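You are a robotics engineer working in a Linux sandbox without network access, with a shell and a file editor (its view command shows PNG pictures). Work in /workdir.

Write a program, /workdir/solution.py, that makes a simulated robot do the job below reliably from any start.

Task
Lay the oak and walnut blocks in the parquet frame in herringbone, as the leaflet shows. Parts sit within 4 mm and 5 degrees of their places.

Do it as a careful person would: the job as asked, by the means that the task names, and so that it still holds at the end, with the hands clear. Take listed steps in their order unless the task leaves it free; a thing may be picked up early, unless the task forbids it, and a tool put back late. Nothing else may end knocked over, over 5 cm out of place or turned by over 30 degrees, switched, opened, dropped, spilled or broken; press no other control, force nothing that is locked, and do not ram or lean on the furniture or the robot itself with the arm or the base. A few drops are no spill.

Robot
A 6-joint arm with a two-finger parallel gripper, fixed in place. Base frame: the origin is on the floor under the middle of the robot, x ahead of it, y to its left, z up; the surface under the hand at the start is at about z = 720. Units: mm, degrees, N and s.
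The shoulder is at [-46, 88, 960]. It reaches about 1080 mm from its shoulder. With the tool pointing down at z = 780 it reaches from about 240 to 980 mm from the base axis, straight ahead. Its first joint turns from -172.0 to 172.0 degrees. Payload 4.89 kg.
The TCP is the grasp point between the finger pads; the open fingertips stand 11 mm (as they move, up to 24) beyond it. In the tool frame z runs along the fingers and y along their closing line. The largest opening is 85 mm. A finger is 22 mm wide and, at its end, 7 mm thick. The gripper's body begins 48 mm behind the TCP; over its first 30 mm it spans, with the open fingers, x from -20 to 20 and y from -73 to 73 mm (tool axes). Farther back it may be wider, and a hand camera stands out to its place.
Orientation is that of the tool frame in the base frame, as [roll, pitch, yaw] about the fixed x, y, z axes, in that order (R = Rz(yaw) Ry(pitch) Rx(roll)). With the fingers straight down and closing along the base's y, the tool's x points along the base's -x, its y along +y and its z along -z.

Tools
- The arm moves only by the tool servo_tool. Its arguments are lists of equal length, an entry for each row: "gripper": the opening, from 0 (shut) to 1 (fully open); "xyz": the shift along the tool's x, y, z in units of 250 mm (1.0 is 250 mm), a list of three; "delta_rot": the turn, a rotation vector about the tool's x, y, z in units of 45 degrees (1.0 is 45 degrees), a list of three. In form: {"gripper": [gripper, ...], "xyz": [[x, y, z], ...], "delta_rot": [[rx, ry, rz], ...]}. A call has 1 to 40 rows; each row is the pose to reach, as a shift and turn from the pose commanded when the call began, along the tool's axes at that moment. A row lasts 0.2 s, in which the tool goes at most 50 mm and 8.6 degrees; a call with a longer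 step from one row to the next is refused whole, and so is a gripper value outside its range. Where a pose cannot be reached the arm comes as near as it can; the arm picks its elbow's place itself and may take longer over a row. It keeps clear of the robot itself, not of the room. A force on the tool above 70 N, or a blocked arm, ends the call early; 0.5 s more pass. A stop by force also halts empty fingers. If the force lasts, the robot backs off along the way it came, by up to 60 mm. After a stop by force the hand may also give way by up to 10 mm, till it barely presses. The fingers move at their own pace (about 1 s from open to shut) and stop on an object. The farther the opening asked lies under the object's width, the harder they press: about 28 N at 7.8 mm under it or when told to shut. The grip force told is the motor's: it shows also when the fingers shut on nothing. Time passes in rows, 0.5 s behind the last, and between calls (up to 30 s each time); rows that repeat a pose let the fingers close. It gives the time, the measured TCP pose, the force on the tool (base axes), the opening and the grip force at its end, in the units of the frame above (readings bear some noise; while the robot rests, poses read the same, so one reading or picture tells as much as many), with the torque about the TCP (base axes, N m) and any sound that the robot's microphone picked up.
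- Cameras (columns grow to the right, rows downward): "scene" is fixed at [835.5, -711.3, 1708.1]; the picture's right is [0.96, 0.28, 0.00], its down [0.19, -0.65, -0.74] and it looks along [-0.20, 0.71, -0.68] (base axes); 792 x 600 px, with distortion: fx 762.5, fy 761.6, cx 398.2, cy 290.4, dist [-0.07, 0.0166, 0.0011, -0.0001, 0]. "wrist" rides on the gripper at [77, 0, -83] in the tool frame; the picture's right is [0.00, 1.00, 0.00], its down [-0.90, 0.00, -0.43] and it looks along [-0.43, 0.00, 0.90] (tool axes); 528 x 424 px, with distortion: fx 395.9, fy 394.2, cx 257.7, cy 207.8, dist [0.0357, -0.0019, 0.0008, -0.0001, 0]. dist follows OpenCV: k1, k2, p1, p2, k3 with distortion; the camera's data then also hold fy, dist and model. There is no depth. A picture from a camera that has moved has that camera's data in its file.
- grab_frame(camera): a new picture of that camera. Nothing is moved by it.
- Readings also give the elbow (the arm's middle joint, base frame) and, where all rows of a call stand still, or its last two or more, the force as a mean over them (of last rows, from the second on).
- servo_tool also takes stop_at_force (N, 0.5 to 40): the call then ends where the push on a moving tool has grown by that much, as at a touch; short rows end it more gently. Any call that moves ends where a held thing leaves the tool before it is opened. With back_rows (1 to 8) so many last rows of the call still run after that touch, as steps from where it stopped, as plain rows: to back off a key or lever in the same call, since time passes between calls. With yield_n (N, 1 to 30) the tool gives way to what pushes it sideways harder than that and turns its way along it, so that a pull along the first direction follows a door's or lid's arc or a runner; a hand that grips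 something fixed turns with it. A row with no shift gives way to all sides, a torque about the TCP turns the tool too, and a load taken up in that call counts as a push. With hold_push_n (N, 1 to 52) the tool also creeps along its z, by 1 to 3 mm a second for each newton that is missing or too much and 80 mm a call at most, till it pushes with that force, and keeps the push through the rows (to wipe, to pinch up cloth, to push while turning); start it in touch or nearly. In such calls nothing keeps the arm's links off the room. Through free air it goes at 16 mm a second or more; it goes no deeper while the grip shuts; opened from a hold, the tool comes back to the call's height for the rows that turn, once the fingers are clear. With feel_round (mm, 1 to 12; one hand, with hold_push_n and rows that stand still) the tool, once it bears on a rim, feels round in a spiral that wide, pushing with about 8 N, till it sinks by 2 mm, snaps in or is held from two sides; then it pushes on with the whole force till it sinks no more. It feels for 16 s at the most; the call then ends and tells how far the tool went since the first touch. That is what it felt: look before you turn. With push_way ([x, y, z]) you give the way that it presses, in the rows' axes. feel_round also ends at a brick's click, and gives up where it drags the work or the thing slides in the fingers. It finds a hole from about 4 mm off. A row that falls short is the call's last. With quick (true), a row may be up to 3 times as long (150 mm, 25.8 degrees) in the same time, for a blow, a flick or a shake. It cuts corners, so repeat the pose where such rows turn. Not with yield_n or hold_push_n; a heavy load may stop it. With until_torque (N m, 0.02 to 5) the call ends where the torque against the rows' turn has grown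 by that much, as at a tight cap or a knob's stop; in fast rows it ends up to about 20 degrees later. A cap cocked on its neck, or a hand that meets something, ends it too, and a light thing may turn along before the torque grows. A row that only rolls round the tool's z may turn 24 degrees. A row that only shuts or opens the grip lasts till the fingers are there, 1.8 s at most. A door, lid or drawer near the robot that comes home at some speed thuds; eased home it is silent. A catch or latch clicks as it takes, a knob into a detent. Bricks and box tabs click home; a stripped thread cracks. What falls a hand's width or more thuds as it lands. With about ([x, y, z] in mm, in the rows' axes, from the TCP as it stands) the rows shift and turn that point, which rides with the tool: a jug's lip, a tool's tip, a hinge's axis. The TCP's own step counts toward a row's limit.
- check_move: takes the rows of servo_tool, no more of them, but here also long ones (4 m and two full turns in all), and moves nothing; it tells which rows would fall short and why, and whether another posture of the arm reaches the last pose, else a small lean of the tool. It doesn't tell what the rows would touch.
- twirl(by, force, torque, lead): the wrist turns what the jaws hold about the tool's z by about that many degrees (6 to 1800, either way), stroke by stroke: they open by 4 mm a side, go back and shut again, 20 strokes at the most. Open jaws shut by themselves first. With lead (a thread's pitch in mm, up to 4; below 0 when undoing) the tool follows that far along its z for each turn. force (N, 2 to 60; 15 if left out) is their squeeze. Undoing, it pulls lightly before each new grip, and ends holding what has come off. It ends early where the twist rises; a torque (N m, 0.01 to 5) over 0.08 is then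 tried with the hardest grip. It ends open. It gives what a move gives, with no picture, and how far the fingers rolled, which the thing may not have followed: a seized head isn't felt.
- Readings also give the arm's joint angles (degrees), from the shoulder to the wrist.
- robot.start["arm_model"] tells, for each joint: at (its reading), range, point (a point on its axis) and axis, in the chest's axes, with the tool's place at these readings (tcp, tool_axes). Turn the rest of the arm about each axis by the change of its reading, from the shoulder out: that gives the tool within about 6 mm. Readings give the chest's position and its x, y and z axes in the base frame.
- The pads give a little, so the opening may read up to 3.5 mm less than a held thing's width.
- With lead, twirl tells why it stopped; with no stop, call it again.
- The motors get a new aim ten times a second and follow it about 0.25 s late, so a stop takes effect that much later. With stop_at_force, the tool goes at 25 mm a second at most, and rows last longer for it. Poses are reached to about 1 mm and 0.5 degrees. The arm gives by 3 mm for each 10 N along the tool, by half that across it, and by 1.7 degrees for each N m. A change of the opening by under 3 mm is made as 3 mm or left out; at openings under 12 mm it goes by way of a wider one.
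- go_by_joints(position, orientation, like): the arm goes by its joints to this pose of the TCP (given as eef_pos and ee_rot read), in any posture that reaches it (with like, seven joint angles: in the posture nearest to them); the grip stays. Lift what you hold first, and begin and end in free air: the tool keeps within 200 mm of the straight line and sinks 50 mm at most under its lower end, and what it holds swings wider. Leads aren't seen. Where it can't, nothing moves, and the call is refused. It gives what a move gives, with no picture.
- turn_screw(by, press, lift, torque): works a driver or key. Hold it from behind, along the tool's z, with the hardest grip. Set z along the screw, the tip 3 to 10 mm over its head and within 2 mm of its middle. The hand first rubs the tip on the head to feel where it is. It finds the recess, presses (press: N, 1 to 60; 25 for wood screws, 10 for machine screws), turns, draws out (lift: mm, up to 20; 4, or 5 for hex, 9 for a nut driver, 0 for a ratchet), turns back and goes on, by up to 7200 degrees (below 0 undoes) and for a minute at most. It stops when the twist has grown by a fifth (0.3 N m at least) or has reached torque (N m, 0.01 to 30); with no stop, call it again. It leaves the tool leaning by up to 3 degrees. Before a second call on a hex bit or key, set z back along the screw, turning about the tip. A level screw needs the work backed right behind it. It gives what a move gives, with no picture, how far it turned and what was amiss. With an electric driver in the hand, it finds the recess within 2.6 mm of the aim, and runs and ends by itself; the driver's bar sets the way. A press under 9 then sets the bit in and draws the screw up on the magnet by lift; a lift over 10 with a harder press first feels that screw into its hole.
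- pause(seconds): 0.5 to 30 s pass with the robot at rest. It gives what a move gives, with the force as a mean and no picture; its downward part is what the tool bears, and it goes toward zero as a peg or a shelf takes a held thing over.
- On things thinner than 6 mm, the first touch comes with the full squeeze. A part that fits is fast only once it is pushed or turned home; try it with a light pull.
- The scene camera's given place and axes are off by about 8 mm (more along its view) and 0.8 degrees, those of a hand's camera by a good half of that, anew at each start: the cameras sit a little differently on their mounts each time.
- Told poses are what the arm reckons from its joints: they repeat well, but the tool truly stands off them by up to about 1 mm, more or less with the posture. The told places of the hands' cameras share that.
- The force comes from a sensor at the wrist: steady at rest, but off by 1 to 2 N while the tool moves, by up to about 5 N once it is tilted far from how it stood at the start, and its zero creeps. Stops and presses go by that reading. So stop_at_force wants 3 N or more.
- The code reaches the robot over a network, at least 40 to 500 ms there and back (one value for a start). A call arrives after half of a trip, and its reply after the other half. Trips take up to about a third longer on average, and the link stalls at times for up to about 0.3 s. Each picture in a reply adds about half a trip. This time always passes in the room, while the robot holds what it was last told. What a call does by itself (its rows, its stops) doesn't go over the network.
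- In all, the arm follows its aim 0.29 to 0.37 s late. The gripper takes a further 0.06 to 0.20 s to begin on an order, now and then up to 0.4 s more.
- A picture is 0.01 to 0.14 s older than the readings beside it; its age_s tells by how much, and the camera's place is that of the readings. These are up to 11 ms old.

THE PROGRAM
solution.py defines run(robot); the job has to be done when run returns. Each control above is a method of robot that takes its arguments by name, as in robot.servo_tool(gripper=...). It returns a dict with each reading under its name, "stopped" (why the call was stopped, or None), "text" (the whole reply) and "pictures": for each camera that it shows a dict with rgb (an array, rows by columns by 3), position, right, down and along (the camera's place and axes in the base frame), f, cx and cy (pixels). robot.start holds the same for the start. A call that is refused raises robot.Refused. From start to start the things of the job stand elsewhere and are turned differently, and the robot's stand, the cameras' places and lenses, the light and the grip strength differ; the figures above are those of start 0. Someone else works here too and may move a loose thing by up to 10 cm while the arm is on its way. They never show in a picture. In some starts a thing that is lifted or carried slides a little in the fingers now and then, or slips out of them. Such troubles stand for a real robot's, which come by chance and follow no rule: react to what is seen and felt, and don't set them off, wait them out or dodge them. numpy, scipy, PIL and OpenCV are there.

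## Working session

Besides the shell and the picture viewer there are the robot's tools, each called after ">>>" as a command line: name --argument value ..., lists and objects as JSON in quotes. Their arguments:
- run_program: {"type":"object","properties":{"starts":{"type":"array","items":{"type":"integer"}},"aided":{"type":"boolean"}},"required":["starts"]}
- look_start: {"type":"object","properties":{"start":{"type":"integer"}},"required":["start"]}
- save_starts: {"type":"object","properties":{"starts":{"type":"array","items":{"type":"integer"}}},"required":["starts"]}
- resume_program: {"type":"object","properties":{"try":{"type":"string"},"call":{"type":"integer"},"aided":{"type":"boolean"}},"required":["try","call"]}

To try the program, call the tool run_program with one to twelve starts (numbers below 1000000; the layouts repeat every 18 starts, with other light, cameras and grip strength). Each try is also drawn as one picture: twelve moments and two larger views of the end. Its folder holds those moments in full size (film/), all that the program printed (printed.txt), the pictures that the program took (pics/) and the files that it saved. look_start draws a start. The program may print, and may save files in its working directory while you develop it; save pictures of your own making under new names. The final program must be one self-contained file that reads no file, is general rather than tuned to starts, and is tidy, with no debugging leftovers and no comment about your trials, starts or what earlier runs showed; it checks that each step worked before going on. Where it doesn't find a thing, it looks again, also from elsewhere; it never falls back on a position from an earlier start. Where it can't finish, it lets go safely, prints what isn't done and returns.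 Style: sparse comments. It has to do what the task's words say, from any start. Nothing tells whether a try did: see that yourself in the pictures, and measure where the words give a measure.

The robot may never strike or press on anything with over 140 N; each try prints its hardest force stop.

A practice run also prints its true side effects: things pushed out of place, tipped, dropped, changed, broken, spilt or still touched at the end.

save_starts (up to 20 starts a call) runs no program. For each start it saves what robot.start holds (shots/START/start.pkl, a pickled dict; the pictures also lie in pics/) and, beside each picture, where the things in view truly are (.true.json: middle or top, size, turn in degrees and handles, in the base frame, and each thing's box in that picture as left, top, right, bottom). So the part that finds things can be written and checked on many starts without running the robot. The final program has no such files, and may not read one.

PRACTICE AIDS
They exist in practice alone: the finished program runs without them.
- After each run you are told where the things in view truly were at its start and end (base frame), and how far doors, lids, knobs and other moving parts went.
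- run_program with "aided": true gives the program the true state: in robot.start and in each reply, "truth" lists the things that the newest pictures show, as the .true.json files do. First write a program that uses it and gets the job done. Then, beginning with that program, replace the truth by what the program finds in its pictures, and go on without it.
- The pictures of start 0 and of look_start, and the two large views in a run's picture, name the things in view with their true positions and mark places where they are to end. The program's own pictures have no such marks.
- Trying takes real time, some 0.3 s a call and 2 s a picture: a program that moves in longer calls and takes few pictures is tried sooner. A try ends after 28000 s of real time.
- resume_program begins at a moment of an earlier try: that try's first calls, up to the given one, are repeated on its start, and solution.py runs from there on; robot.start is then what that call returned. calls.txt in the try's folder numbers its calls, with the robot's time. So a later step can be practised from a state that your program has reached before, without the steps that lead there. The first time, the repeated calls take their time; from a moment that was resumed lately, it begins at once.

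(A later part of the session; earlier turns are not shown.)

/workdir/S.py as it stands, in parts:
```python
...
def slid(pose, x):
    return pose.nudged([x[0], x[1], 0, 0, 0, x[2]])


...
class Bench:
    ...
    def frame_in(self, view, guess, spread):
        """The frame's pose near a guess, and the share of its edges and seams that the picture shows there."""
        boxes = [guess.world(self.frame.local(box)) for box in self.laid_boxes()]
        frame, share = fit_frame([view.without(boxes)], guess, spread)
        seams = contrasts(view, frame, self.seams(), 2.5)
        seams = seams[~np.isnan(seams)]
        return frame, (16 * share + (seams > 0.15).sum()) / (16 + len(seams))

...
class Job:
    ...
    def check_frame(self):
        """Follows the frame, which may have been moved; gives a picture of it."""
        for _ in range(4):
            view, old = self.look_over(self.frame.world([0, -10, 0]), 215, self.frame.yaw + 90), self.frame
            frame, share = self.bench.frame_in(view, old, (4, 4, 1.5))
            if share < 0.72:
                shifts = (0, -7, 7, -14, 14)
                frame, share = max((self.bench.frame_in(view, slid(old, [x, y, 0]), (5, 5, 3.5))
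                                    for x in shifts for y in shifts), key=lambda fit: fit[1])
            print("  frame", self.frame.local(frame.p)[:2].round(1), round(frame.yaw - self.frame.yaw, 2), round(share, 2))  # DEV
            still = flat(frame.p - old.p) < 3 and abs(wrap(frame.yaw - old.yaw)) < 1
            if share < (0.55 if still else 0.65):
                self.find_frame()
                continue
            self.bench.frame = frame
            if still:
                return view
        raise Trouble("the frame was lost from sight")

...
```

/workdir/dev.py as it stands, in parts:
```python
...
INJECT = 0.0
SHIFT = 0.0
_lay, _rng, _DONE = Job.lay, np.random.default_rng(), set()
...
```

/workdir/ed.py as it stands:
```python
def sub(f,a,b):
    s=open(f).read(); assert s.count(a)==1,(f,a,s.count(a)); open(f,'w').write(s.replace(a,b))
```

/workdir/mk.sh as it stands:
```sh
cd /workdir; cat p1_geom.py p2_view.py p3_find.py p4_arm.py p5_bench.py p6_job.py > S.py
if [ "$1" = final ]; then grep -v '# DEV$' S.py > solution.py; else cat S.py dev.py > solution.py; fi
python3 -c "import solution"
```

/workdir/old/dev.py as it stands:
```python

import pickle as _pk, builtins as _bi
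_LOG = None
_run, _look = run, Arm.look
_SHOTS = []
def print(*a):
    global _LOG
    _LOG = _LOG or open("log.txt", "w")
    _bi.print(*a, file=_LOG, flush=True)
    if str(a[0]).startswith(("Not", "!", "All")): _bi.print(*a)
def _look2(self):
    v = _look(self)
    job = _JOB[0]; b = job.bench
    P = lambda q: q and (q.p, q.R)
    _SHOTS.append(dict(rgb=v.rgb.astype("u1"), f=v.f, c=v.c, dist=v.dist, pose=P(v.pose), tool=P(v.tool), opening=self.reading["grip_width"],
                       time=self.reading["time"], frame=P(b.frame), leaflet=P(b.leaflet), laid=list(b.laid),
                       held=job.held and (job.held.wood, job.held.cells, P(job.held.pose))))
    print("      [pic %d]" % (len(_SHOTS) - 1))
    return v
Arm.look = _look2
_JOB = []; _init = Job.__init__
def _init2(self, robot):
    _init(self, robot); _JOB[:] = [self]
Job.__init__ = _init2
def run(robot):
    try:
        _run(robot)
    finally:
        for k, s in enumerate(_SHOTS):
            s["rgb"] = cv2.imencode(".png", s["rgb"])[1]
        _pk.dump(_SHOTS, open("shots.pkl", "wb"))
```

```bash
cd /workdir && cat t30.py && cat ed.py && cat lg.sh && ls runs
```

```text
from rs import *
import re,sys
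from multiprocessing import Pool
def job(d):
    S=shots(d); out=[]; pic=None
    for l in open(d+'/log.txt'):
        m=re.search(r'\[pic (\d+)\]',l)
        if m: pic=int(m.group(1))
        kind=l.split()[0] if l.startswith(('  frame','  hover')) else None
        if not kind: continue
        s=S[pic]
        if d.endswith('1018') and pic>55: true=P(S[55]['frame'])
        else: true=P(s['frame'])
        if kind=='frame' and len(s['laid'])<9 and pic%3: continue
        v=view(s); B=Bench(None); B.frame=true; B.laid=[Slot(*x) for x in s['laid']]
        if s['held']: v=v.without([Block(s['held'][0],s['held'][1],v.tool*P(s['held'][2])).corners(2)])
        old=lambda g,sp: fit_frame([v.without([g.world(true.local(b)) for b in B.laid_boxes()])],g,sp)
        sp=(4,4,1.5) if kind=='frame' else (1.5,1.5,0.25)
        f,sh=B.frame_in(v,true,sp); sh0=old(true,sp)[1]
        c=contrasts(v,f,B.seams(),2.5)
        if kind=='frame':
            al=[(B.frame_in(v,g,(5,5,3.5)),g) for g in [slid(true,[x,y,0]) for x,y in ((0,-7),(0,7),(7,0),(-7,0),(0,-14),(0,14),(14,0),(-14,0))]]
            al=[(a[1],old(g,(5,5,3.5))[1]) for a,g in al if flat(a[0].p-f.p)>3]
        else:
            al=[(B.frame_in(v,g,sp),g) for g in [slid(true,[x,y,0]) for x,y in ((0,-8),(0,8),(8,0),(-8,0),(30,0),(0,30))]]
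            al=[(a[1],old(g,sp)[1]) for a,g in al if flat(a[0].p-f.p)>3]
        al=np.max(al,0) if al else (0,0)
        out.append((d[5:],pic,kind,len(B.laid),sh0,sh,al[1],al[0],np.nanmin(np.r_[c,9]),int(np.sum(~np.isnan(c))),flat(f.p-true.p)))
    return out
runs=sorted(glob.glob('runs/02[124]_*'))
with Pool(2) as p: R=sum(p.map(job,runs),[])
pickle.dump(R,open('t30.pkl','wb'))
for kind in ('frame','hover'):
    for lo,hi in ((0,4),(5,8),(9,12),(13,14),(15,16)):
        A=np.array([r[4:] for r in R if r[2]==kind and lo<=r[3]<=hi])
        print(kind,lo,hi,len(A),'true old',np.percentile(A[:,0],[0,5,50]).round(2),'new',np.percentile(A[:,1],[0,5,50]).round(2),'alias old',np.percentile(A[:,2],[50,95,100]).round(2),'new',np.percentile(A[:,3],[50,95,100]).round(2),'margin',(A[:,0]-A[:,2]).min().round(2),(A[:,1]-A[:,3]).min().round(2),'seam',np.percentile(A[:,4],[0,5,50]).round(2))
def sub(f,a,b):
    s=open(f).read(); assert s.count(a)==1,(f,a,s.count(a)); open(f,'w').write(s.replace(a,b))
# compact log: lg.sh run [from-pattern] [lines]
awk '/^\(/{printf "\n%s", $0; next}{gsub(/ +/," "); sub(/ \[pic /,"#"); sub(/^#[0-9]+\]/,substr($0,1,length($0)-1)); printf " |%s", $0}' runs/$1/log.txt | sed 's/ block//g; s/walnut/W/g; s/True/T/g; s/False/F/g' | grep -A${3:-999} -m1 -- "${2:-.}" | cut -c1-${4:-420}
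002_start0
003_start0
004_start0
005_start2
006_start13
006_start14
006_start16
006_start17
006_start6
006_start9
007_start0
008_start1
008_start2
008_start3
008_start4
008_start5
008_start6
008_start7
008_start8
009_start6
009_start7
010_start10
010_start11
010_start9
011_start1
011_start11
011_start12
011_start15
011_start2
011_start8
012_start13
012_start14
012_start15
012_start16
013_start13
013_start14
013_start15
013_start17
014_start8
015_start0
015_start7
016_start3
016_start7
017_start104
017_start11
017_start112
018_start104
019_start104
020_start104
020_start114
020_start131
021_start114
021_start144
021_start145
021_start146
021_start147
021_start148
021_start149
021_start151
022_start152
022_start153
022_start154
022_start155
022_start156
022_start157
022_start158
022_start159
022_start160
022_start161
022_start163
023_start1008
023_start1009
023_start1010
023_start1011
023_start1012
023_start1013
023_start1014
023_start1015
023_start1016
023_start1017
023_start1018
023_start1019
024_start1018
```

```bash
cd /workdir && python3 - <<'E'
from ed import sub
sub('p6_job.py','''            if share < 0.72:
                shifts = (0, -7, 7, -14, 14)
                frame, share = max((self.bench.frame_in(view, slid(old, [x, y, 0]), (5, 5, 3.5))
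                                    for x in shifts for y in shifts), key=lambda fit: fit[1])
''','''            if share < 0.87:
                shifts = (0, -7, 7, -14, 14)
                moved = max((self.bench.frame_in(view, slid(old, [x, y, 0]), (5, 5, 3.5))
                             for x in shifts for y in shifts), key=lambda fit: fit[1])
                if moved[1] > share + 0.1:
                    frame, share = moved
''')
E
sed -i 's/^SHIFT = 0.0/SHIFT = 1.0/' dev.py && bash mk.sh && grep -n "^INJECT\|^SHIFT\|^NUDGE\|^FLIP" dev.py
```

```text
35:INJECT = 0.0
36:SHIFT = 1.0
95:NUDGE = 0.0
106:FLIP = 0.0
107:FLIP_FROM = 0
```

>>> run_program --starts '[164,165,166]' --aided true

```text
start 164: the program ran to its end; ended at 1012 s after 544 calls; force stops 0; side effects: none; picture: runs/025_start164/film.png
truly, at the start (base frame, mm): short oak block middle [212.0, 647.0, 730.0], turned -42.0 degrees; square oak block middle [629.0, 814.0, 730.0], turned 12.0 degrees; long walnut block middle [709.0, 209.0, 730.0], turned -34.0 degrees; long walnut block middle [859.0, 167.0, 730.0], turned -79.0 degrees; long walnut block middle [726.0, 95.0, 730.0], turned -47.0 degrees; short walnut block middle [819.0, 35.0, 730.0], turned 100.0 degrees; square walnut block middle [612.0, 207.0, 730.0], turned -25.0 degrees; square oak block middle [653.0, 637.0, 730.0], turned -50.0 degrees; short oak block middle [345.0, 529.0, 730.0], turned -141.0 degrees; long oak block middle [431.0, 443.0, 730.0], turned 49.0 degrees; long oak block middle [499.0, 579.0, 730.0], turned -40.0 degrees; long oak block middle [338.0, 751.0, 730.0], turned -158.0 degrees; long oak block middle [546.0, 665.0, 730.0], turned -29.0 degrees; square walnut block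 middle [851.0, 463.0, 730.0], turned -153.0 degrees; short walnut block middle [953.0, 223.0, 730.0], turned 146.0 degrees; long walnut block middle [897.0, 331.0, 730.0], turned -101.0 degrees
truly, at the end (base frame, mm): short oak block middle [721.0, 413.0, 750.0], turned 135.0 degrees; square oak block middle [759.0, 425.0, 750.0], turned -45.0 degrees; long walnut block middle [610.0, 474.0, 750.0], turned 45.0 degrees; long walnut block middle [561.0, 474.0, 750.0], turned 45.0 degrees; long walnut block middle [660.0, 327.0, 750.0], turned 45.0 degrees; short walnut block middle [622.0, 338.0, 750.0], turned -135.0 degrees; square walnut block middle [733.0, 450.0, 750.0], turned -135.0 degrees; square oak block middle [610.0, 524.0, 750.0], turned -45.0 degrees; short oak block middle [647.0, 536.0, 750.0], turned 135.0 degrees; long oak block middle [684.0, 400.0, 750.0], turned -45.0 degrees; long oak block middle [635.0, 400.0, 750.0], turned -45.0 degrees; long oak block middle [535.0, 398.0, 750.0], turned 135.0 degrees; long oak block middle [585.0, 400.0, 750.0], turned -45.0 degrees; square walnut block middle [585.0, 350.0, 750.0], turned -135.0 degrees; short walnut block middle [696.0, 462.0, 750.0], turned -135.0 degrees; long walnut block middle [659.0, 474.0, 750.0], turned -135.0 degrees
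All 16 blocks are laid.
time 1011.7 creep [-0.   0.4] 0.06
worst xy, z, yaw, tilt [1.9 0.  0.  0. ]

start 165: the program ran to its end; ended at 844 s after 441 calls; force stops 0; side effects: none; picture: runs/025_start165/film.png
truly, at the start (base frame, mm): short oak block middle [244.0, 563.0, 730.0], turned 34.0 degrees; square oak block middle [215.0, 686.0, 730.0], turned -39.0 degrees; long walnut block middle [594.0, 155.0, 730.0], turned -56.0 degrees; long walnut block middle [921.0, 245.0, 730.0], turned 156.0 degrees; long walnut block middle [686.0, 228.0, 730.0], turned -40.0 degrees; short walnut block middle [669.0, 23.0, 730.0], turned 63.0 degrees; square walnut block middle [833.0, 391.0, 730.0], turned -85.0 degrees; square oak block middle [293.0, 669.0, 730.0], turned -145.0 degrees; short oak block middle [185.0, 609.0, 730.0], turned -141.0 degrees; long oak block middle [276.0, 420.0, 730.0], turned -38.0 degrees; long oak block middle [361.0, 503.0, 730.0], turned -74.0 degrees; long oak block middle [411.0, 685.0, 730.0], turned -67.0 degrees; long oak block middle [396.0, 578.0, 730.0], turned -47.0 degrees; square walnut block middle [782.0, 46.0, 730.0], turned 87.0 degrees; short walnut block middle [835.0, 158.0, 730.0], turned 41.0 degrees; long walnut block middle [766.0, 297.0, 730.0], turned -152.0 degrees
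truly, at the end (base frame, mm): short oak block middle [506.0, 465.0, 750.0], turned -45.0 degrees; square oak block middle [616.0, 354.0, 750.0], turned -45.0 degrees; long walnut block middle [469.0, 403.0, 750.0], turned 45.0 degrees; long walnut block middle [518.0, 255.0, 750.0], turned -135.0 degrees; long walnut block middle [518.0, 403.0, 750.0], turned 45.0 degrees; short walnut block middle [555.0, 391.0, 750.0], turned 45.0 degrees; square walnut block middle [592.0, 379.0, 750.0], turned -135.0 degrees; square oak block middle [469.0, 453.0, 750.0], turned 135.0 degrees; short oak block middle [580.0, 342.0, 750.0], turned 135.0 degrees; long oak block middle [493.0, 329.0, 750.0], turned -45.0 degrees; long oak block middle [543.0, 329.0, 750.0], turned 135.0 degrees; long oak block middle [394.0, 328.0, 750.0], turned 135.0 degrees; long oak block middle [444.0, 329.0, 750.0], turned 135.0 degrees; square walnut block middle [444.0, 279.0, 750.0], turned 45.0 degrees; short walnut block middle [481.0, 268.0, 750.0], turned 45.0 degrees; long walnut block middle [420.0, 403.0, 750.0], turned -135.0 degrees
All 16 blocks are laid.
time 843.5 creep [-0.4 -0. ] 0.01
worst xy, z, yaw, tilt [1.3 0.  0.  0. ]

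start 166: the program ran to its end; ended at 1148 s after 588 calls; force stops 0; side effects: none; picture: runs/025_start166/film.png
truly, at the start (base frame, mm): short oak block middle [258.0, 545.0, 730.0], turned 80.0 degrees; square oak block middle [444.0, 571.0, 730.0], turned -31.0 degrees; long walnut block middle [576.0, 100.0, 730.0], turned -51.0 degrees; long walnut block middle [610.0, 167.0, 730.0], turned -45.0 degrees; long walnut block middle [736.0, 327.0, 730.0], turned 47.0 degrees; short walnut block middle [731.0, 163.0, 730.0], turned -103.0 degrees; square walnut block middle [824.0, 132.0, 730.0], turned -170.0 degrees; square oak block middle [331.0, 488.0, 730.0], turned -136.0 degrees; short oak block middle [227.0, 721.0, 730.0], turned 22.0 degrees; long oak block middle [283.0, 414.0, 730.0], turned -14.0 degrees; long oak block middle [87.0, 585.0, 730.0], turned -32.0 degrees; long oak block middle [390.0, 522.0, 730.0], turned -38.0 degrees; long oak block middle [311.0, 623.0, 730.0], turned 147.0 degrees; square walnut block middle [612.0, 8.0, 730.0], turned 32.0 degrees; short walnut block middle [714.0, -8.0, 730.0], turned 68.0 degrees; long walnut block middle [806.0, 287.0, 730.0], turned 31.0 degrees
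truly, at the end (base frame, mm): short oak block middle [506.0, 465.0, 750.0], turned -45.0 degrees; square oak block middle [617.0, 354.0, 750.0], turned -45.0 degrees; long walnut block middle [420.0, 403.0, 750.0], turned 45.0 degrees; long walnut block middle [469.0, 403.0, 750.0], turned 45.0 degrees; long walnut block middle [518.0, 403.0, 750.0], turned 45.0 degrees; short walnut block middle [555.0, 391.0, 750.0], turned -135.0 degrees; square walnut block middle [444.0, 279.0, 750.0], turned -135.0 degrees; square oak block middle [469.0, 452.0, 750.0], turned 135.0 degrees; short oak block middle [581.0, 341.0, 750.0], turned 135.0 degrees; long oak block middle [493.0, 329.0, 750.0], turned -45.0 degrees; long oak block middle [395.0, 329.0, 750.0], turned 135.0 degrees; long oak block middle [543.0, 329.0, 750.0], turned -45.0 degrees; long oak block middle [444.0, 329.0, 750.0], turned 135.0 degrees; square walnut block middle [592.0, 378.0, 750.0], turned 45.0 degrees; short walnut block middle [481.0, 268.0, 750.0], turned 45.0 degrees; long walnut block middle [518.0, 255.0, 750.0], turned 45.0 degrees
All 16 blocks are laid.
time 1148.0 creep [-0.   0.1] -0.01
worst xy, z, yaw, tilt [1.2 0.  0.1 0. ]
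```

```bash
cd /workdir && for s in 164 165 166; do echo == $s; grep -E -A6 '! shifted' runs/025_start$s/log.txt | grep -E '! |frame|hover|spot' | tr -s ' ' | tr '\n' '|' | cut -c1-1500; echo; grep -c '! dropped' runs/025_start$s/log.txt; grep '! trouble\|! wrong' runs/025_start$s/log.txt; done
```

```text
== 164
! shifted 50 211 1| hover [0. 0.] 0.0 0.0| frame [17.7 0.3] -1.21 0.27|! shifted 8 32 -1| hover [ 1.9 -3.6] -0.2 0.46| frame [-6.7 -4.2] 0.68 0.84|! shifted 50 332 7| hover [0. 0.6] 0.03 0.14| frame [1.8 3.8] -1.17 0.07|! shifted 50 170 7| hover [ 0. -1.7] 0.03 0.17| frame [20. -6.7] -3.75 0.24|! shifted 20 60 0| hover [-0. -0.] -0.0 0.0| frame [-10. -14.] -0.38 0.68|

2
== 165
! shifted 100 121 1| hover [ 1.1 -0. ] -0.03 0.01| frame [ 0.3 -0.6] -0.26 0.05|! shifted 50 339 5| hover [2.4 0.2] -0.09 0.23| frame [-15.3 19.2] -5.15 0.44|! shifted 20 169 -3| hover [-2.3 0.8] 0.18 0.27| frame [20. 1.3] 2.59 0.75|! shifted 20 198 -3| hover [-0.7 -0.4] -0.01 0.07| frame [18.7 6.6] 2.7 0.94|! shifted 8 320 0| hover [-0.3 -1.3] 0.0 0.11| frame [-6.5 4.8] -0.17 0.86|

0
== 166
! shifted 50 275 -7| hover [ 0.2 -0. ] -0.0 0.0| frame [-7.1 19.8] 7.32 0.65|! shifted 50 146 6| hover [ 0.1 -0. ] -0.0 0.01| frame [ 13.5 -22.2] -0.93 0.25|! shifted 100 131 -4| hover [-0. 0.] 0.0 0.0| frame [-0.1 3.2] 0.14 0.07|! shifted 50 7 10|! dropped long oak block [408. 443. 813.]| frame [-2.1 0.7] -2.25 0.13|! shifted 50 151 0| hover [-0. -0.3] -0.16 0.25| frame [ 18.2 -21.9] -0.44 0.37|

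3
```

```bash
cd /workdir && sed -i 's/^SHIFT = 1.0/SHIFT = 0.0/' dev.py && bash mk.sh final && cp solution.py final_v2.py && awk 'length>120' solution.py | wc -l && grep -n -i 'DEV\|pickle\|open(\|truth' solution.py; wc -l solution.py; python3 -m pyflakes solution.py 2>&1 | head
```

```text
0
1671 solution.py
python3.13: No module named pyflakes
```

>>> run_program --starts '[1020,1021,1022,1023,1024,1025,1026,1027,1028,1029,1030,1031]'

```text
start 1020: the program ran to its end; ended at 787 s after 442 calls; force stops 0; side effects: none; picture: runs/026_start1020/film.png
truly, at the start (base frame, mm): short oak block middle [281.0, 847.0, 730.0], turned -124.0 degrees; square oak block middle [457.0, 835.0, 730.0], turned 162.0 degrees; long walnut block middle [722.0, 307.0, 730.0], turned -13.0 degrees; long walnut block middle [804.0, 195.0, 730.0], turned -165.0 degrees; long walnut block middle [770.0, 423.0, 730.0], turned 27.0 degrees; short walnut block middle [719.0, 140.0, 730.0], turned -33.0 degrees; square walnut block middle [609.0, 236.0, 730.0], turned -13.0 degrees; square oak block middle [433.0, 609.0, 730.0], turned -51.0 degrees; short oak block middle [311.0, 711.0, 730.0], turned -138.0 degrees; long oak block middle [375.0, 530.0, 730.0], turned -128.0 degrees; long oak block middle [625.0, 670.0, 730.0], turned 140.0 degrees; long oak block middle [440.0, 737.0, 730.0], turned -28.0 degrees; long oak block middle [225.0, 622.0, 730.0], turned 129.0 degrees; square walnut block middle [860.0, 284.0, 730.0], turned -26.0 degrees; short walnut block middle [893.0, 418.0, 730.0], turned -159.0 degrees; long walnut block middle [741.0, 556.0, 730.0], turned 149.0 degrees
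truly, at the end (base frame, mm): short oak block middle [650.0, 483.0, 750.0], turned 135.0 degrees; square oak block middle [688.0, 495.0, 750.0], turned 135.0 degrees; long walnut block middle [490.0, 545.0, 750.0], turned 45.0 degrees; long walnut block middle [588.0, 396.0, 750.0], turned -135.0 degrees; long walnut block middle [589.0, 545.0, 750.0], turned 45.0 degrees; short walnut block middle [626.0, 532.0, 750.0], turned 45.0 degrees; square walnut block middle [663.0, 520.0, 750.0], turned 45.0 degrees; square oak block middle [540.0, 594.0, 750.0], turned -45.0 degrees; short oak block middle [576.0, 606.0, 750.0], turned 135.0 degrees; long oak block middle [564.0, 471.0, 750.0], turned 135.0 degrees; long oak block middle [614.0, 471.0, 750.0], turned 135.0 degrees; long oak block middle [515.0, 470.0, 750.0], turned -45.0 degrees; long oak block middle [465.0, 470.0, 750.0], turned -45.0 degrees; square walnut block middle [515.0, 421.0, 750.0], turned 45.0 degrees; short walnut block middle [552.0, 409.0, 750.0], turned -135.0 degrees; long walnut block middle [539.0, 545.0, 750.0], turned -135.0 degrees
All 16 blocks are laid.

start 1021: the program ran to its end; ended at 914 s after 458 calls; force stops 0; side effects: none; picture: runs/026_start1021/film.png
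truly, at the start (base frame, mm): short oak block middle [399.0, 603.0, 730.0], turned 60.0 degrees; square oak block middle [301.0, 568.0, 730.0], turned 62.0 degrees; long walnut block middle [653.0, 141.0, 730.0], turned 162.0 degrees; long walnut block middle [586.0, 79.0, 730.0], turned -55.0 degrees; long walnut block middle [428.0, 177.0, 730.0], turned 128.0 degrees; short walnut block middle [864.0, 217.0, 730.0], turned -19.0 degrees; square walnut block middle [675.0, 23.0, 730.0], turned 118.0 degrees; square oak block middle [513.0, 702.0, 730.0], turned -128.0 degrees; short oak block middle [231.0, 519.0, 730.0], turned 65.0 degrees; long oak block middle [280.0, 376.0, 730.0], turned -32.0 degrees; long oak block middle [377.0, 439.0, 730.0], turned -41.0 degrees; long oak block middle [409.0, 487.0, 730.0], turned -45.0 degrees; long oak block middle [502.0, 572.0, 730.0], turned -87.0 degrees; square walnut block middle [782.0, 35.0, 730.0], turned 146.0 degrees; short walnut block middle [831.0, 140.0, 730.0], turned -62.0 degrees; long walnut block middle [736.0, 201.0, 730.0], turned -84.0 degrees
truly, at the end (base frame, mm): short oak block middle [541.0, 430.0, 750.0], turned -45.0 degrees; square oak block middle [504.0, 417.0, 750.0], turned -45.0 degrees; long walnut block middle [553.0, 368.0, 750.0], turned -135.0 degrees; long walnut block middle [554.0, 220.0, 750.0], turned 45.0 degrees; long walnut block middle [504.0, 368.0, 750.0], turned -135.0 degrees; short walnut block middle [590.0, 356.0, 750.0], turned 45.0 degrees; square walnut block middle [627.0, 344.0, 750.0], turned 45.0 degrees; square oak block middle [652.0, 319.0, 750.0], turned 135.0 degrees; short oak block middle [615.0, 307.0, 750.0], turned -45.0 degrees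; long oak block middle [479.0, 294.0, 750.0], turned -45.0 degrees; long oak block middle [578.0, 294.0, 750.0], turned -45.0 degrees; long oak block middle [529.0, 294.0, 750.0], turned -45.0 degrees; long oak block middle [429.0, 292.0, 750.0], turned 135.0 degrees; square walnut block middle [479.0, 244.0, 750.0], turned -135.0 degrees; short walnut block middle [517.0, 232.0, 750.0], turned 45.0 degrees; long walnut block middle [455.0, 368.0, 750.0], turned 45.0 degrees
All 16 blocks are laid.

start 1022: the program ran to its end; ended at 833 s after 469 calls; force stops 0; side effects: none; picture: runs/026_start1022/film.png
truly, at the start (base frame, mm): short oak block middle [253.0, 597.0, 730.0], turned -15.0 degrees; square oak block middle [300.0, 450.0, 730.0], turned 0.0 degrees; long walnut block middle [641.0, 151.0, 730.0], turned -56.0 degrees; long walnut block middle [823.0, 101.0, 730.0], turned -153.0 degrees; long walnut block middle [761.0, 208.0, 730.0], turned -12.0 degrees; short walnut block middle [720.0, 63.0, 730.0], turned 130.0 degrees; square walnut block middle [1027.0, 270.0, 730.0], turned 174.0 degrees; square oak block middle [542.0, 732.0, 730.0], turned 71.0 degrees; short oak block middle [394.0, 789.0, 730.0], turned -3.0 degrees; long oak block middle [382.0, 468.0, 730.0], turned -50.0 degrees; long oak block middle [456.0, 554.0, 730.0], turned -28.0 degrees; long oak block middle [349.0, 637.0, 730.0], turned -46.0 degrees; long oak block middle [493.0, 629.0, 730.0], turned -62.0 degrees; square walnut block middle [809.0, 290.0, 730.0], turned 173.0 degrees; short walnut block middle [902.0, 202.0, 730.0], turned 170.0 degrees; long walnut block middle [958.0, 381.0, 730.0], turned 34.0 degrees
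truly, at the end (base frame, mm): short oak block middle [612.0, 501.0, 750.0], turned -45.0 degrees; square oak block middle [575.0, 489.0, 750.0], turned -45.0 degrees; long walnut block middle [574.0, 439.0, 750.0], turned 45.0 degrees; long walnut block middle [525.0, 439.0, 750.0], turned -135.0 degrees; long walnut block middle [624.0, 439.0, 750.0], turned 45.0 degrees; short walnut block middle [587.0, 304.0, 750.0], turned -135.0 degrees; square walnut block middle [550.0, 316.0, 750.0], turned -135.0 degrees; square oak block middle [723.0, 389.0, 750.0], turned 135.0 degrees; short oak block middle [685.0, 378.0, 750.0], turned 135.0 degrees; long oak block middle [599.0, 365.0, 750.0], turned 135.0 degrees; long oak block middle [649.0, 365.0, 750.0], turned -45.0 degrees; long oak block middle [501.0, 365.0, 750.0], turned 135.0 degrees; long oak block middle [550.0, 365.0, 750.0], turned 135.0 degrees; square walnut block middle [698.0, 415.0, 750.0], turned -135.0 degrees; short walnut block middle [661.0, 427.0, 750.0], turned -135.0 degrees; long walnut block middle [624.0, 290.0, 750.0], turned 45.0 degrees
All 16 blocks are laid.

start 1023: the program ran to its end; ended at 801 s after 428 calls; force stops 0; side effects: none; picture: runs/026_start1023/film.png
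truly, at the start (base frame, mm): short oak block middle [220.0, 794.0, 730.0], turned -160.0 degrees; square oak block middle [513.0, 678.0, 730.0], turned 6.0 degrees; long walnut block middle [624.0, 278.0, 730.0], turned -54.0 degrees; long walnut block middle [692.0, 386.0, 730.0], turned -144.0 degrees; long walnut block middle [762.0, 134.0, 730.0], turned -143.0 degrees; short walnut block middle [870.0, 358.0, 730.0], turned -52.0 degrees; square walnut block middle [510.0, 302.0, 730.0], turned 148.0 degrees; square oak block middle [447.0, 736.0, 730.0], turned 106.0 degrees; short oak block middle [358.0, 570.0, 730.0], turned -166.0 degrees; long oak block middle [242.0, 603.0, 730.0], turned -39.0 degrees; long oak block middle [421.0, 643.0, 730.0], turned -32.0 degrees; long oak block middle [367.0, 852.0, 730.0], turned 143.0 degrees; long oak block middle [705.0, 592.0, 730.0], turned 120.0 degrees; square walnut block middle [776.0, 454.0, 730.0], turned -95.0 degrees; short walnut block middle [764.0, 262.0, 730.0], turned -6.0 degrees; long walnut block middle [925.0, 492.0, 730.0], turned 31.0 degrees
truly, at the end (base frame, mm): short oak block middle [650.0, 484.0, 750.0], turned 135.0 degrees; square oak block middle [539.0, 595.0, 750.0], turned -45.0 degrees; long walnut block middle [588.0, 546.0, 750.0], turned 45.0 degrees; long walnut block middle [539.0, 546.0, 750.0], turned -135.0 degrees; long walnut block middle [490.0, 546.0, 750.0], turned -135.0 degrees; short walnut block middle [552.0, 410.0, 750.0], turned 45.0 degrees; square walnut block middle [662.0, 522.0, 750.0], turned 45.0 degrees; square oak block middle [687.0, 497.0, 750.0], turned 135.0 degrees; short oak block middle [576.0, 607.0, 750.0], turned 135.0 degrees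; long oak block middle [515.0, 472.0, 750.0], turned 135.0 degrees; long oak block middle [564.0, 472.0, 750.0], turned -45.0 degrees; long oak block middle [464.0, 470.0, 750.0], turned -45.0 degrees; long oak block middle [613.0, 472.0, 750.0], turned -45.0 degrees; square walnut block middle [515.0, 422.0, 750.0], turned -135.0 degrees; short walnut block middle [625.0, 534.0, 750.0], turned 45.0 degrees; long walnut block middle [588.0, 397.0, 750.0], turned 45.0 degrees
All 16 blocks are laid.

start 1024: the program ran to its end; ended at 1079 s after 585 calls; force stops 0; side effects: none; picture: runs/026_start1024/film.png
truly, at the start (base frame, mm): square oak block middle [424.0, 323.0, 730.0], turned -49.0 degrees; long walnut block middle [628.0, 213.0, 730.0], turned -119.0 degrees; long walnut block middle [858.0, 309.0, 730.0], turned 45.0 degrees; long walnut block middle [734.0, 271.0, 730.0], turned -50.0 degrees; short walnut block middle [700.0, 154.0, 730.0], turned 37.0 degrees; square walnut block middle [730.0, 95.0, 730.0], turned -143.0 degrees; square oak block middle [326.0, 689.0, 730.0], turned -176.0 degrees; long oak block middle [477.0, 670.0, 730.0], turned -15.0 degrees; long oak block middle [375.0, 514.0, 730.0], turned -45.0 degrees; long oak block middle [403.0, 589.0, 730.0], turned -63.0 degrees; long oak block middle [452.0, 838.0, 730.0], turned 29.0 degrees; square walnut block middle [978.0, 260.0, 730.0], turned -97.0 degrees; short walnut block middle [845.0, 144.0, 730.0], turned 30.0 degrees; long walnut block middle [835.0, 432.0, 730.0], turned -114.0 degrees; spike ring middle [833.0, -23.0, 728.0], turned -112.0 degrees; spike ring middle [896.0, 40.0, 728.0], turned -66.0 degrees
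truly, at the end (base frame, mm): short oak block middle [577.0, 535.0, 750.0], turned -45.0 degrees; square oak block middle [540.0, 523.0, 750.0], turned 135.0 degrees; long walnut block middle [540.0, 474.0, 750.0], turned -135.0 degrees; long walnut block middle [589.0, 326.0, 750.0], turned 45.0 degrees; long walnut block middle [589.0, 474.0, 750.0], turned 45.0 degrees; short walnut block middle [626.0, 461.0, 750.0], turned 45.0 degrees; square walnut block middle [664.0, 448.0, 750.0], turned -135.0 degrees; square oak block middle [688.0, 424.0, 750.0], turned 135.0 degrees; short oak block middle [651.0, 412.0, 750.0], turned 135.0 degrees; long oak block middle [515.0, 400.0, 750.0], turned -45.0 degrees; long oak block middle [614.0, 400.0, 750.0], turned 135.0 degrees; long oak block middle [564.0, 400.0, 750.0], turned 135.0 degrees; long oak block middle [464.0, 399.0, 750.0], turned -45.0 degrees; square walnut block middle [515.0, 351.0, 750.0], turned -135.0 degrees; short walnut block middle [552.0, 338.0, 750.0], turned 45.0 degrees; long walnut block middle [491.0, 474.0, 750.0], turned -135.0 degrees
All 16 blocks are laid.

start 1025: the program ran to its end; ended at 920 s after 461 calls; force stops 0; side effects: none; picture: runs/026_start1025/film.png
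truly, at the start (base frame, mm): short oak block middle [562.0, 762.0, 730.0], turned 109.0 degrees; square oak block middle [548.0, 519.0, 730.0], turned 99.0 degrees; long walnut block middle [700.0, 142.0, 730.0], turned -55.0 degrees; long walnut block middle [871.0, 16.0, 730.0], turned -150.0 degrees; long walnut block middle [790.0, 264.0, 730.0], turned -144.0 degrees; short walnut block middle [859.0, 176.0, 730.0], turned -19.0 degrees; square walnut block middle [779.0, 49.0, 730.0], turned -145.0 degrees; square oak block middle [489.0, 649.0, 730.0], turned -74.0 degrees; short oak block middle [325.0, 579.0, 730.0], turned 83.0 degrees; long oak block middle [384.0, 466.0, 730.0], turned -61.0 degrees; long oak block middle [866.0, 459.0, 730.0], turned 133.0 degrees; long oak block middle [460.0, 492.0, 730.0], turned -42.0 degrees; long oak block middle [590.0, 637.0, 730.0], turned 56.0 degrees; square walnut block middle [990.0, 173.0, 730.0], turned -126.0 degrees; short walnut block middle [1051.0, 237.0, 730.0], turned -125.0 degrees; long walnut block middle [949.0, 256.0, 730.0], turned 32.0 degrees
truly, at the end (base frame, mm): short oak block middle [683.0, 500.0, 750.0], turned -45.0 degrees; square oak block middle [646.0, 488.0, 750.0], turned 135.0 degrees; long walnut block middle [695.0, 438.0, 750.0], turned 45.0 degrees; long walnut block middle [695.0, 290.0, 750.0], turned -135.0 degrees; long walnut block middle [646.0, 439.0, 750.0], turned -135.0 degrees; short walnut block middle [732.0, 426.0, 750.0], turned 45.0 degrees; square walnut block middle [769.0, 414.0, 750.0], turned -135.0 degrees; square oak block middle [793.0, 389.0, 750.0], turned -45.0 degrees; short oak block middle [757.0, 377.0, 750.0], turned -45.0 degrees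; long oak block middle [621.0, 364.0, 750.0], turned 135.0 degrees; long oak block middle [572.0, 364.0, 750.0], turned 135.0 degrees; long oak block middle [720.0, 365.0, 750.0], turned -45.0 degrees; long oak block middle [670.0, 364.0, 750.0], turned -45.0 degrees; square walnut block middle [621.0, 314.0, 750.0], turned -135.0 degrees; short walnut block middle [658.0, 303.0, 750.0], turned -135.0 degrees; long walnut block middle [596.0, 438.0, 750.0], turned 45.0 degrees
All 16 blocks are laid.

start 1026: the program ran to its end; ended at 823 s after 430 calls; force stops 0; side effects: none; picture: runs/026_start1026/film.png
truly, at the start (base frame, mm): short oak block middle [433.0, 412.0, 730.0], turned 143.0 degrees; square oak block middle [321.0, 630.0, 730.0], turned -88.0 degrees; long walnut block middle [747.0, 106.0, 730.0], turned -48.0 degrees; long walnut block middle [830.0, -1.0, 730.0], turned 49.0 degrees; long walnut block middle [762.0, 185.0, 730.0], turned -60.0 degrees; short walnut block middle [710.0, 18.0, 730.0], turned -52.0 degrees; square walnut block middle [981.0, 264.0, 730.0], turned 141.0 degrees; square oak block middle [617.0, 561.0, 730.0], turned 83.0 degrees; short oak block middle [504.0, 621.0, 730.0], turned -116.0 degrees; long oak block middle [261.0, 489.0, 730.0], turned -58.0 degrees; long oak block middle [519.0, 733.0, 730.0], turned -50.0 degrees; long oak block middle [711.0, 437.0, 730.0], turned 129.0 degrees; long oak block middle [529.0, 492.0, 730.0], turned -153.0 degrees; square walnut block middle [828.0, 350.0, 730.0], turned -51.0 degrees; short walnut block middle [928.0, 146.0, 730.0], turned -48.0 degrees; long walnut block middle [821.0, 259.0, 730.0], turned -40.0 degrees
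truly, at the end (base frame, mm): short oak block middle [612.0, 429.0, 750.0], turned 135.0 degrees; square oak block middle [723.0, 318.0, 750.0], turned 135.0 degrees; long walnut block middle [526.0, 368.0, 750.0], turned 45.0 degrees; long walnut block middle [625.0, 219.0, 750.0], turned 46.0 degrees; long walnut block middle [575.0, 368.0, 750.0], turned 45.0 degrees; short walnut block middle [661.0, 355.0, 750.0], turned 45.0 degrees; square walnut block middle [550.0, 244.0, 750.0], turned 45.0 degrees; square oak block middle [575.0, 417.0, 750.0], turned 135.0 degrees; short oak block middle [687.0, 306.0, 750.0], turned 135.0 degrees; long oak block middle [550.0, 294.0, 750.0], turned 135.0 degrees; long oak block middle [501.0, 294.0, 750.0], turned 135.0 degrees; long oak block middle [650.0, 293.0, 750.0], turned 135.0 degrees; long oak block middle [599.0, 294.0, 750.0], turned 135.0 degrees; square walnut block middle [698.0, 343.0, 750.0], turned -135.0 degrees; short walnut block middle [586.0, 231.0, 750.0], turned 45.0 degrees; long walnut block middle [624.0, 368.0, 750.0], turned 45.0 degrees
All 16 blocks are laid.

start 1027: the program ran to its end; ended at 927 s after 461 calls; force stops 0; side effects: none; picture: runs/026_start1027/film.png
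truly, at the start (base frame, mm): short oak block middle [258.0, 692.0, 730.0], turned -63.0 degrees; square oak block middle [399.0, 635.0, 730.0], turned 45.0 degrees; long walnut block middle [701.0, 258.0, 730.0], turned 46.0 degrees; long walnut block middle [805.0, 216.0, 730.0], turned 143.0 degrees; long walnut block middle [850.0, 358.0, 730.0], turned -50.0 degrees; short walnut block middle [928.0, 272.0, 730.0], turned -74.0 degrees; square walnut block middle [912.0, 438.0, 730.0], turned 86.0 degrees; square oak block middle [403.0, 718.0, 730.0], turned 32.0 degrees; short oak block middle [318.0, 550.0, 730.0], turned 166.0 degrees; long oak block middle [433.0, 526.0, 730.0], turned 55.0 degrees; long oak block middle [621.0, 680.0, 730.0], turned -23.0 degrees; long oak block middle [503.0, 844.0, 730.0], turned -155.0 degrees; long oak block middle [486.0, 670.0, 730.0], turned 84.0 degrees; square walnut block middle [597.0, 226.0, 730.0], turned 40.0 degrees; short walnut block middle [887.0, 148.0, 730.0], turned -40.0 degrees; long walnut block middle [836.0, 65.0, 730.0], turned 160.0 degrees
truly, at the end (base frame, mm): short oak block middle [721.0, 413.0, 750.0], turned 135.0 degrees; square oak block middle [610.0, 523.0, 750.0], turned -45.0 degrees; long walnut block middle [659.0, 474.0, 750.0], turned 45.0 degrees; long walnut block middle [561.0, 474.0, 750.0], turned -135.0 degrees; long walnut block middle [610.0, 474.0, 750.0], turned 45.0 degrees; short walnut block middle [696.0, 462.0, 750.0], turned 45.0 degrees; square walnut block middle [585.0, 350.0, 750.0], turned 45.0 degrees; square oak block middle [758.0, 425.0, 750.0], turned -45.0 degrees; short oak block middle [647.0, 536.0, 750.0], turned 135.0 degrees; long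 oak block middle [684.0, 400.0, 750.0], turned -45.0 degrees; long oak block middle [635.0, 400.0, 750.0], turned -45.0 degrees; long oak block middle [536.0, 400.0, 750.0], turned 135.0 degrees; long oak block middle [585.0, 400.0, 750.0], turned -45.0 degrees; square walnut block middle [733.0, 450.0, 750.0], turned 45.0 degrees; short walnut block middle [622.0, 338.0, 750.0], turned 45.0 degrees; long walnut block middle [660.0, 326.0, 750.0], turned -135.0 degrees
All 16 blocks are laid.

start 1028: the program ran to its end; ended at 1089 s after 550 calls; force stops 0; side effects: none; picture: runs/026_start1028/film.png
truly, at the start (base frame, mm): short oak block middle [212.0, 647.0, 730.0], turned -42.0 degrees; square oak block middle [629.0, 814.0, 730.0], turned 12.0 degrees; long walnut block middle [709.0, 209.0, 730.0], turned -34.0 degrees; long walnut block middle [859.0, 167.0, 730.0], turned -79.0 degrees; long walnut block middle [726.0, 95.0, 730.0], turned -47.0 degrees; short walnut block middle [819.0, 35.0, 730.0], turned 100.0 degrees; square walnut block middle [612.0, 207.0, 730.0], turned -25.0 degrees; square oak block middle [653.0, 637.0, 730.0], turned -50.0 degrees; short oak block middle [345.0, 529.0, 730.0], turned -141.0 degrees; long oak block middle [431.0, 443.0, 730.0], turned 49.0 degrees; long oak block middle [499.0, 579.0, 730.0], turned -40.0 degrees; long oak block middle [338.0, 751.0, 730.0], turned -158.0 degrees; long oak block middle [546.0, 665.0, 730.0], turned -29.0 degrees; square walnut block middle [851.0, 463.0, 730.0], turned -153.0 degrees; short walnut block middle [953.0, 223.0, 730.0], turned 146.0 degrees; long walnut block middle [897.0, 331.0, 730.0], turned -101.0 degrees
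truly, at the end (base frame, mm): short oak block middle [722.0, 411.0, 750.0], turned 135.0 degrees; square oak block middle [758.0, 424.0, 750.0], turned -45.0 degrees; long walnut block middle [610.0, 474.0, 750.0], turned 45.0 degrees; long walnut block middle [561.0, 474.0, 750.0], turned 45.0 degrees; long walnut block middle [660.0, 326.0, 750.0], turned 45.0 degrees; short walnut block middle [623.0, 338.0, 750.0], turned -135.0 degrees; square walnut block middle [733.0, 449.0, 750.0], turned -135.0 degrees; square oak block middle [610.0, 523.0, 750.0], turned -45.0 degrees; short oak block middle [647.0, 535.0, 750.0], turned 135.0 degrees; long oak block middle [685.0, 399.0, 750.0], turned -45.0 degrees; long oak block middle [635.0, 400.0, 750.0], turned -45.0 degrees; long oak block middle [536.0, 400.0, 750.0], turned 135.0 degrees; long oak block middle [586.0, 400.0, 750.0], turned -45.0 degrees; square walnut block middle [586.0, 350.0, 750.0], turned -135.0 degrees; short walnut block middle [696.0, 462.0, 750.0], turned -135.0 degrees; long walnut block middle [659.0, 474.0, 750.0], turned -135.0 degrees
All 16 blocks are laid.

start 1029: the program ran to its end; ended at 849 s after 410 calls; force stops 0; side effects: none; picture: runs/026_start1029/film.png
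truly, at the start (base frame, mm): short oak block middle [244.0, 563.0, 730.0], turned 34.0 degrees; square oak block middle [215.0, 686.0, 730.0], turned -39.0 degrees; long walnut block middle [594.0, 155.0, 730.0], turned -56.0 degrees; long walnut block middle [921.0, 245.0, 730.0], turned 156.0 degrees; long walnut block middle [686.0, 228.0, 730.0], turned -40.0 degrees; short walnut block middle [669.0, 23.0, 730.0], turned 62.0 degrees; square walnut block middle [834.0, 391.0, 730.0], turned -85.0 degrees; square oak block middle [293.0, 669.0, 730.0], turned -145.0 degrees; short oak block middle [185.0, 609.0, 730.0], turned -141.0 degrees; long oak block middle [276.0, 420.0, 730.0], turned -38.0 degrees; long oak block middle [361.0, 503.0, 730.0], turned -74.0 degrees; long oak block middle [411.0, 685.0, 730.0], turned -67.0 degrees; long oak block middle [396.0, 578.0, 730.0], turned -47.0 degrees; square walnut block middle [782.0, 46.0, 730.0], turned 87.0 degrees; short walnut block middle [835.0, 157.0, 730.0], turned 41.0 degrees; long walnut block middle [766.0, 297.0, 730.0], turned -152.0 degrees
truly, at the end (base frame, mm): short oak block middle [506.0, 465.0, 750.0], turned -45.0 degrees; square oak block middle [618.0, 353.0, 750.0], turned -45.0 degrees; long walnut block middle [469.0, 403.0, 750.0], turned 45.0 degrees; long walnut block middle [520.0, 254.0, 750.0], turned -135.0 degrees; long walnut block middle [518.0, 403.0, 750.0], turned 45.0 degrees; short walnut block middle [555.0, 391.0, 750.0], turned 45.0 degrees; square walnut block middle [592.0, 378.0, 750.0], turned -135.0 degrees; square oak block middle [469.0, 453.0, 750.0], turned 135.0 degrees; short oak block middle [580.0, 342.0, 750.0], turned 135.0 degrees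; long oak block middle [493.0, 329.0, 750.0], turned -45.0 degrees; long oak block middle [544.0, 328.0, 750.0], turned 135.0 degrees; long oak block middle [394.0, 328.0, 750.0], turned 135.0 degrees; long oak block middle [444.0, 329.0, 750.0], turned 135.0 degrees; square walnut block middle [444.0, 280.0, 750.0], turned 45.0 degrees; short walnut block middle [481.0, 268.0, 750.0], turned 45.0 degrees; long walnut block middle [420.0, 403.0, 750.0], turned -135.0 degrees
All 16 blocks are laid.

start 1030: the program ran to its end; ended at 959 s after 472 calls; force stops 0; side effects: none; picture: runs/026_start1030/film.png
truly, at the start (base frame, mm): short oak block middle [258.0, 545.0, 730.0], turned 80.0 degrees; square oak block middle [444.0, 571.0, 730.0], turned -31.0 degrees; long walnut block middle [576.0, 100.0, 730.0], turned -51.0 degrees; long walnut block middle [610.0, 167.0, 730.0], turned -45.0 degrees; long walnut block middle [736.0, 327.0, 730.0], turned 47.0 degrees; short walnut block middle [731.0, 163.0, 730.0], turned -103.0 degrees; square walnut block middle [824.0, 132.0, 730.0], turned -170.0 degrees; square oak block middle [331.0, 488.0, 730.0], turned -136.0 degrees; short oak block middle [227.0, 721.0, 730.0], turned 22.0 degrees; long oak block middle [283.0, 414.0, 730.0], turned -14.0 degrees; long oak block middle [87.0, 585.0, 730.0], turned -32.0 degrees; long oak block middle [390.0, 522.0, 730.0], turned -38.0 degrees; long oak block middle [311.0, 623.0, 730.0], turned 147.0 degrees; square walnut block middle [612.0, 8.0, 730.0], turned 32.0 degrees; short walnut block middle [714.0, -8.0, 730.0], turned 68.0 degrees; long walnut block middle [806.0, 287.0, 730.0], turned 31.0 degrees
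truly, at the end (base frame, mm): short oak block middle [506.0, 465.0, 750.0], turned -45.0 degrees; square oak block middle [617.0, 354.0, 750.0], turned -45.0 degrees; long walnut block middle [420.0, 403.0, 750.0], turned 45.0 degrees; long walnut block middle [469.0, 404.0, 750.0], turned 45.0 degrees; long walnut block middle [518.0, 403.0, 750.0], turned 45.0 degrees; short walnut block middle [555.0, 391.0, 750.0], turned -135.0 degrees; square walnut block middle [443.0, 279.0, 750.0], turned -135.0 degrees; square oak block middle [469.0, 453.0, 750.0], turned 135.0 degrees; short oak block middle [580.0, 342.0, 750.0], turned -45.0 degrees; long oak block middle [493.0, 330.0, 750.0], turned -45.0 degrees; long oak block middle [394.0, 328.0, 750.0], turned 135.0 degrees; long oak block middle [543.0, 330.0, 750.0], turned -45.0 degrees; long oak block middle [444.0, 329.0, 750.0], turned 135.0 degrees; square walnut block middle [592.0, 379.0, 750.0], turned 45.0 degrees; short walnut block middle [481.0, 268.0, 750.0], turned 45.0 degrees; long walnut block middle [519.0, 256.0, 750.0], turned 45.0 degrees
All 16 blocks are laid.

start 1031: the program ran to its end; ended at 741 s after 396 calls; force stops 0; side effects: none; picture: runs/026_start1031/film.png
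truly, at the start (base frame, mm): short oak block middle [342.0, 329.0, 730.0], turned 149.0 degrees; square oak block middle [211.0, 491.0, 730.0], turned -102.0 degrees; long walnut block middle [750.0, 38.0, 730.0], turned 12.0 degrees; long walnut block middle [923.0, 187.0, 730.0], turned -149.0 degrees; long walnut block middle [624.0, 69.0, 730.0], turned 73.0 degrees; short walnut block middle [674.0, -59.0, 730.0], turned 112.0 degrees; square walnut block middle [811.0, 109.0, 730.0], turned 52.0 degrees; square oak block middle [316.0, 639.0, 730.0], turned -161.0 degrees; short oak block middle [279.0, 557.0, 730.0], turned 81.0 degrees; long oak block middle [502.0, 510.0, 730.0], turned -34.0 degrees; long oak block middle [253.0, 421.0, 730.0], turned -144.0 degrees; long oak block middle [383.0, 456.0, 730.0], turned -53.0 degrees; long oak block middle [444.0, 684.0, 730.0], turned -18.0 degrees; square walnut block middle [873.0, 11.0, 730.0], turned 130.0 degrees; short walnut block middle [826.0, -61.0, 730.0], turned 59.0 degrees; long walnut block middle [810.0, 214.0, 730.0], turned -47.0 degrees
truly, at the end (base frame, mm): short oak block middle [576.0, 394.0, 750.0], turned 135.0 degrees; square oak block middle [539.0, 382.0, 750.0], turned 135.0 degrees; long walnut block middle [490.0, 333.0, 750.0], turned 45.0 degrees; long walnut block middle [589.0, 185.0, 750.0], turned -135.0 degrees; long walnut block middle [539.0, 333.0, 750.0], turned 45.0 degrees; short walnut block middle [625.0, 321.0, 750.0], turned -135.0 degrees; square walnut block middle [662.0, 309.0, 750.0], turned 45.0 degrees; square oak block middle [687.0, 284.0, 750.0], turned 135.0 degrees; short oak block middle [651.0, 271.0, 750.0], turned -45.0 degrees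; long oak block middle [614.0, 259.0, 750.0], turned -45.0 degrees; long oak block middle [515.0, 259.0, 750.0], turned 135.0 degrees; long oak block middle [564.0, 259.0, 750.0], turned 135.0 degrees; long oak block middle [464.0, 257.0, 750.0], turned -45.0 degrees; square walnut block middle [514.0, 208.0, 750.0], turned -135.0 degrees; short walnut block middle [552.0, 197.0, 750.0], turned 45.0 degrees; long walnut block middle [588.0, 333.0, 750.0], turned 45.0 degrees
All 16 blocks are laid.
```

```bash
cd /workdir; ls runs/026_start1024 runs/026_start1024/film; head -c 600 runs/026_start1024/calls.txt; echo; cat runs/026_start1024/printed.txt | head; grep -n "PATTERN" -A8 p1_geom.py | head -30; grep -n "^CELL\|^INNER\|^THICK\|^OUTER" p1_geom.py; grep -l -i "frame" shots/*/pics/*.true.json shots/*/*.true.json 2>/dev/null | head -40
```

```text
runs/026_start1024:
calls.txt
film
film.png
pics
printed.txt
solution.py

runs/026_start1024/film:
00_0s.png
01_33s.png
02_70s.png
03_125s.png
04_184s.png
05_261s.png
06_361s.png
07_503s.png
08_658s.png
09_817s.png
10_960s.png
11_1079s.png
1 1.1 s servo_tool
2 1.2 s grab_frame
3 4.9 s servo_tool
4 5.0 s grab_frame
5 7.3 s servo_tool
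6 8.7 s servo_tool
7 12.2 s servo_tool
8 13.3 s servo_tool
9 16.6 s servo_tool
10 16.7 s grab_frame
11 20.1 s servo_tool
12 20.2 s grab_frame
13 22.2 s servo_tool
14 22.3 s grab_frame
15 25.7 s servo_tool
16 25.8 s grab_frame
17 33.5 s servo_tool
18 33.6 s grab_frame
19 35.6 s servo_tool
20 35.7 s grab_frame
21 38.5 s servo_tool
22 38.6 s grab_frame
23 41.2 s servo_tool
24 41.3 s grab_frame
25 43.3 s servo_tool
26 43.4 s grab_frame
27 47.3 s servo_tool
28 47.4 s grab_frame
29 48.6 s servo_tool
30 51.
All 16 blocks are laid.
28:PATTERN = [
29-    ("oak", 0, 0, 2), ("oak", 0, 1, 1),
30-    ("walnut", 1, 1, 3), ("walnut", 2, 0, 3),
31-    ("walnut", 0, 2, 3), ("walnut", 3, 0, 2),
32-    ("walnut", 4, 0, 1), ("oak", 5, 0, 1),
33-    ("oak", 4, 1, 2), ("oak", 3, 2, 3),
34-    ("oak", 2, 3, 3), ("oak", 1, 4, 3),
35-    ("oak", 0, 5, 3), ("walnut", 3, 5, 1),
36-    ("walnut", 4, 4, 2), ("walnut", 5, 3, 3),
11:CELL, THICK, BEVEL = 35.0, 20.0, 1.5
15:INNER, OUTER, FRONT = 105.7, 119.4, 131.5
91:INNER_POINTS = np.array([np.tile([(1 - u) * (1 - v), u * (1 - v), u * v, (1 - u) * v], 2) / 2
```

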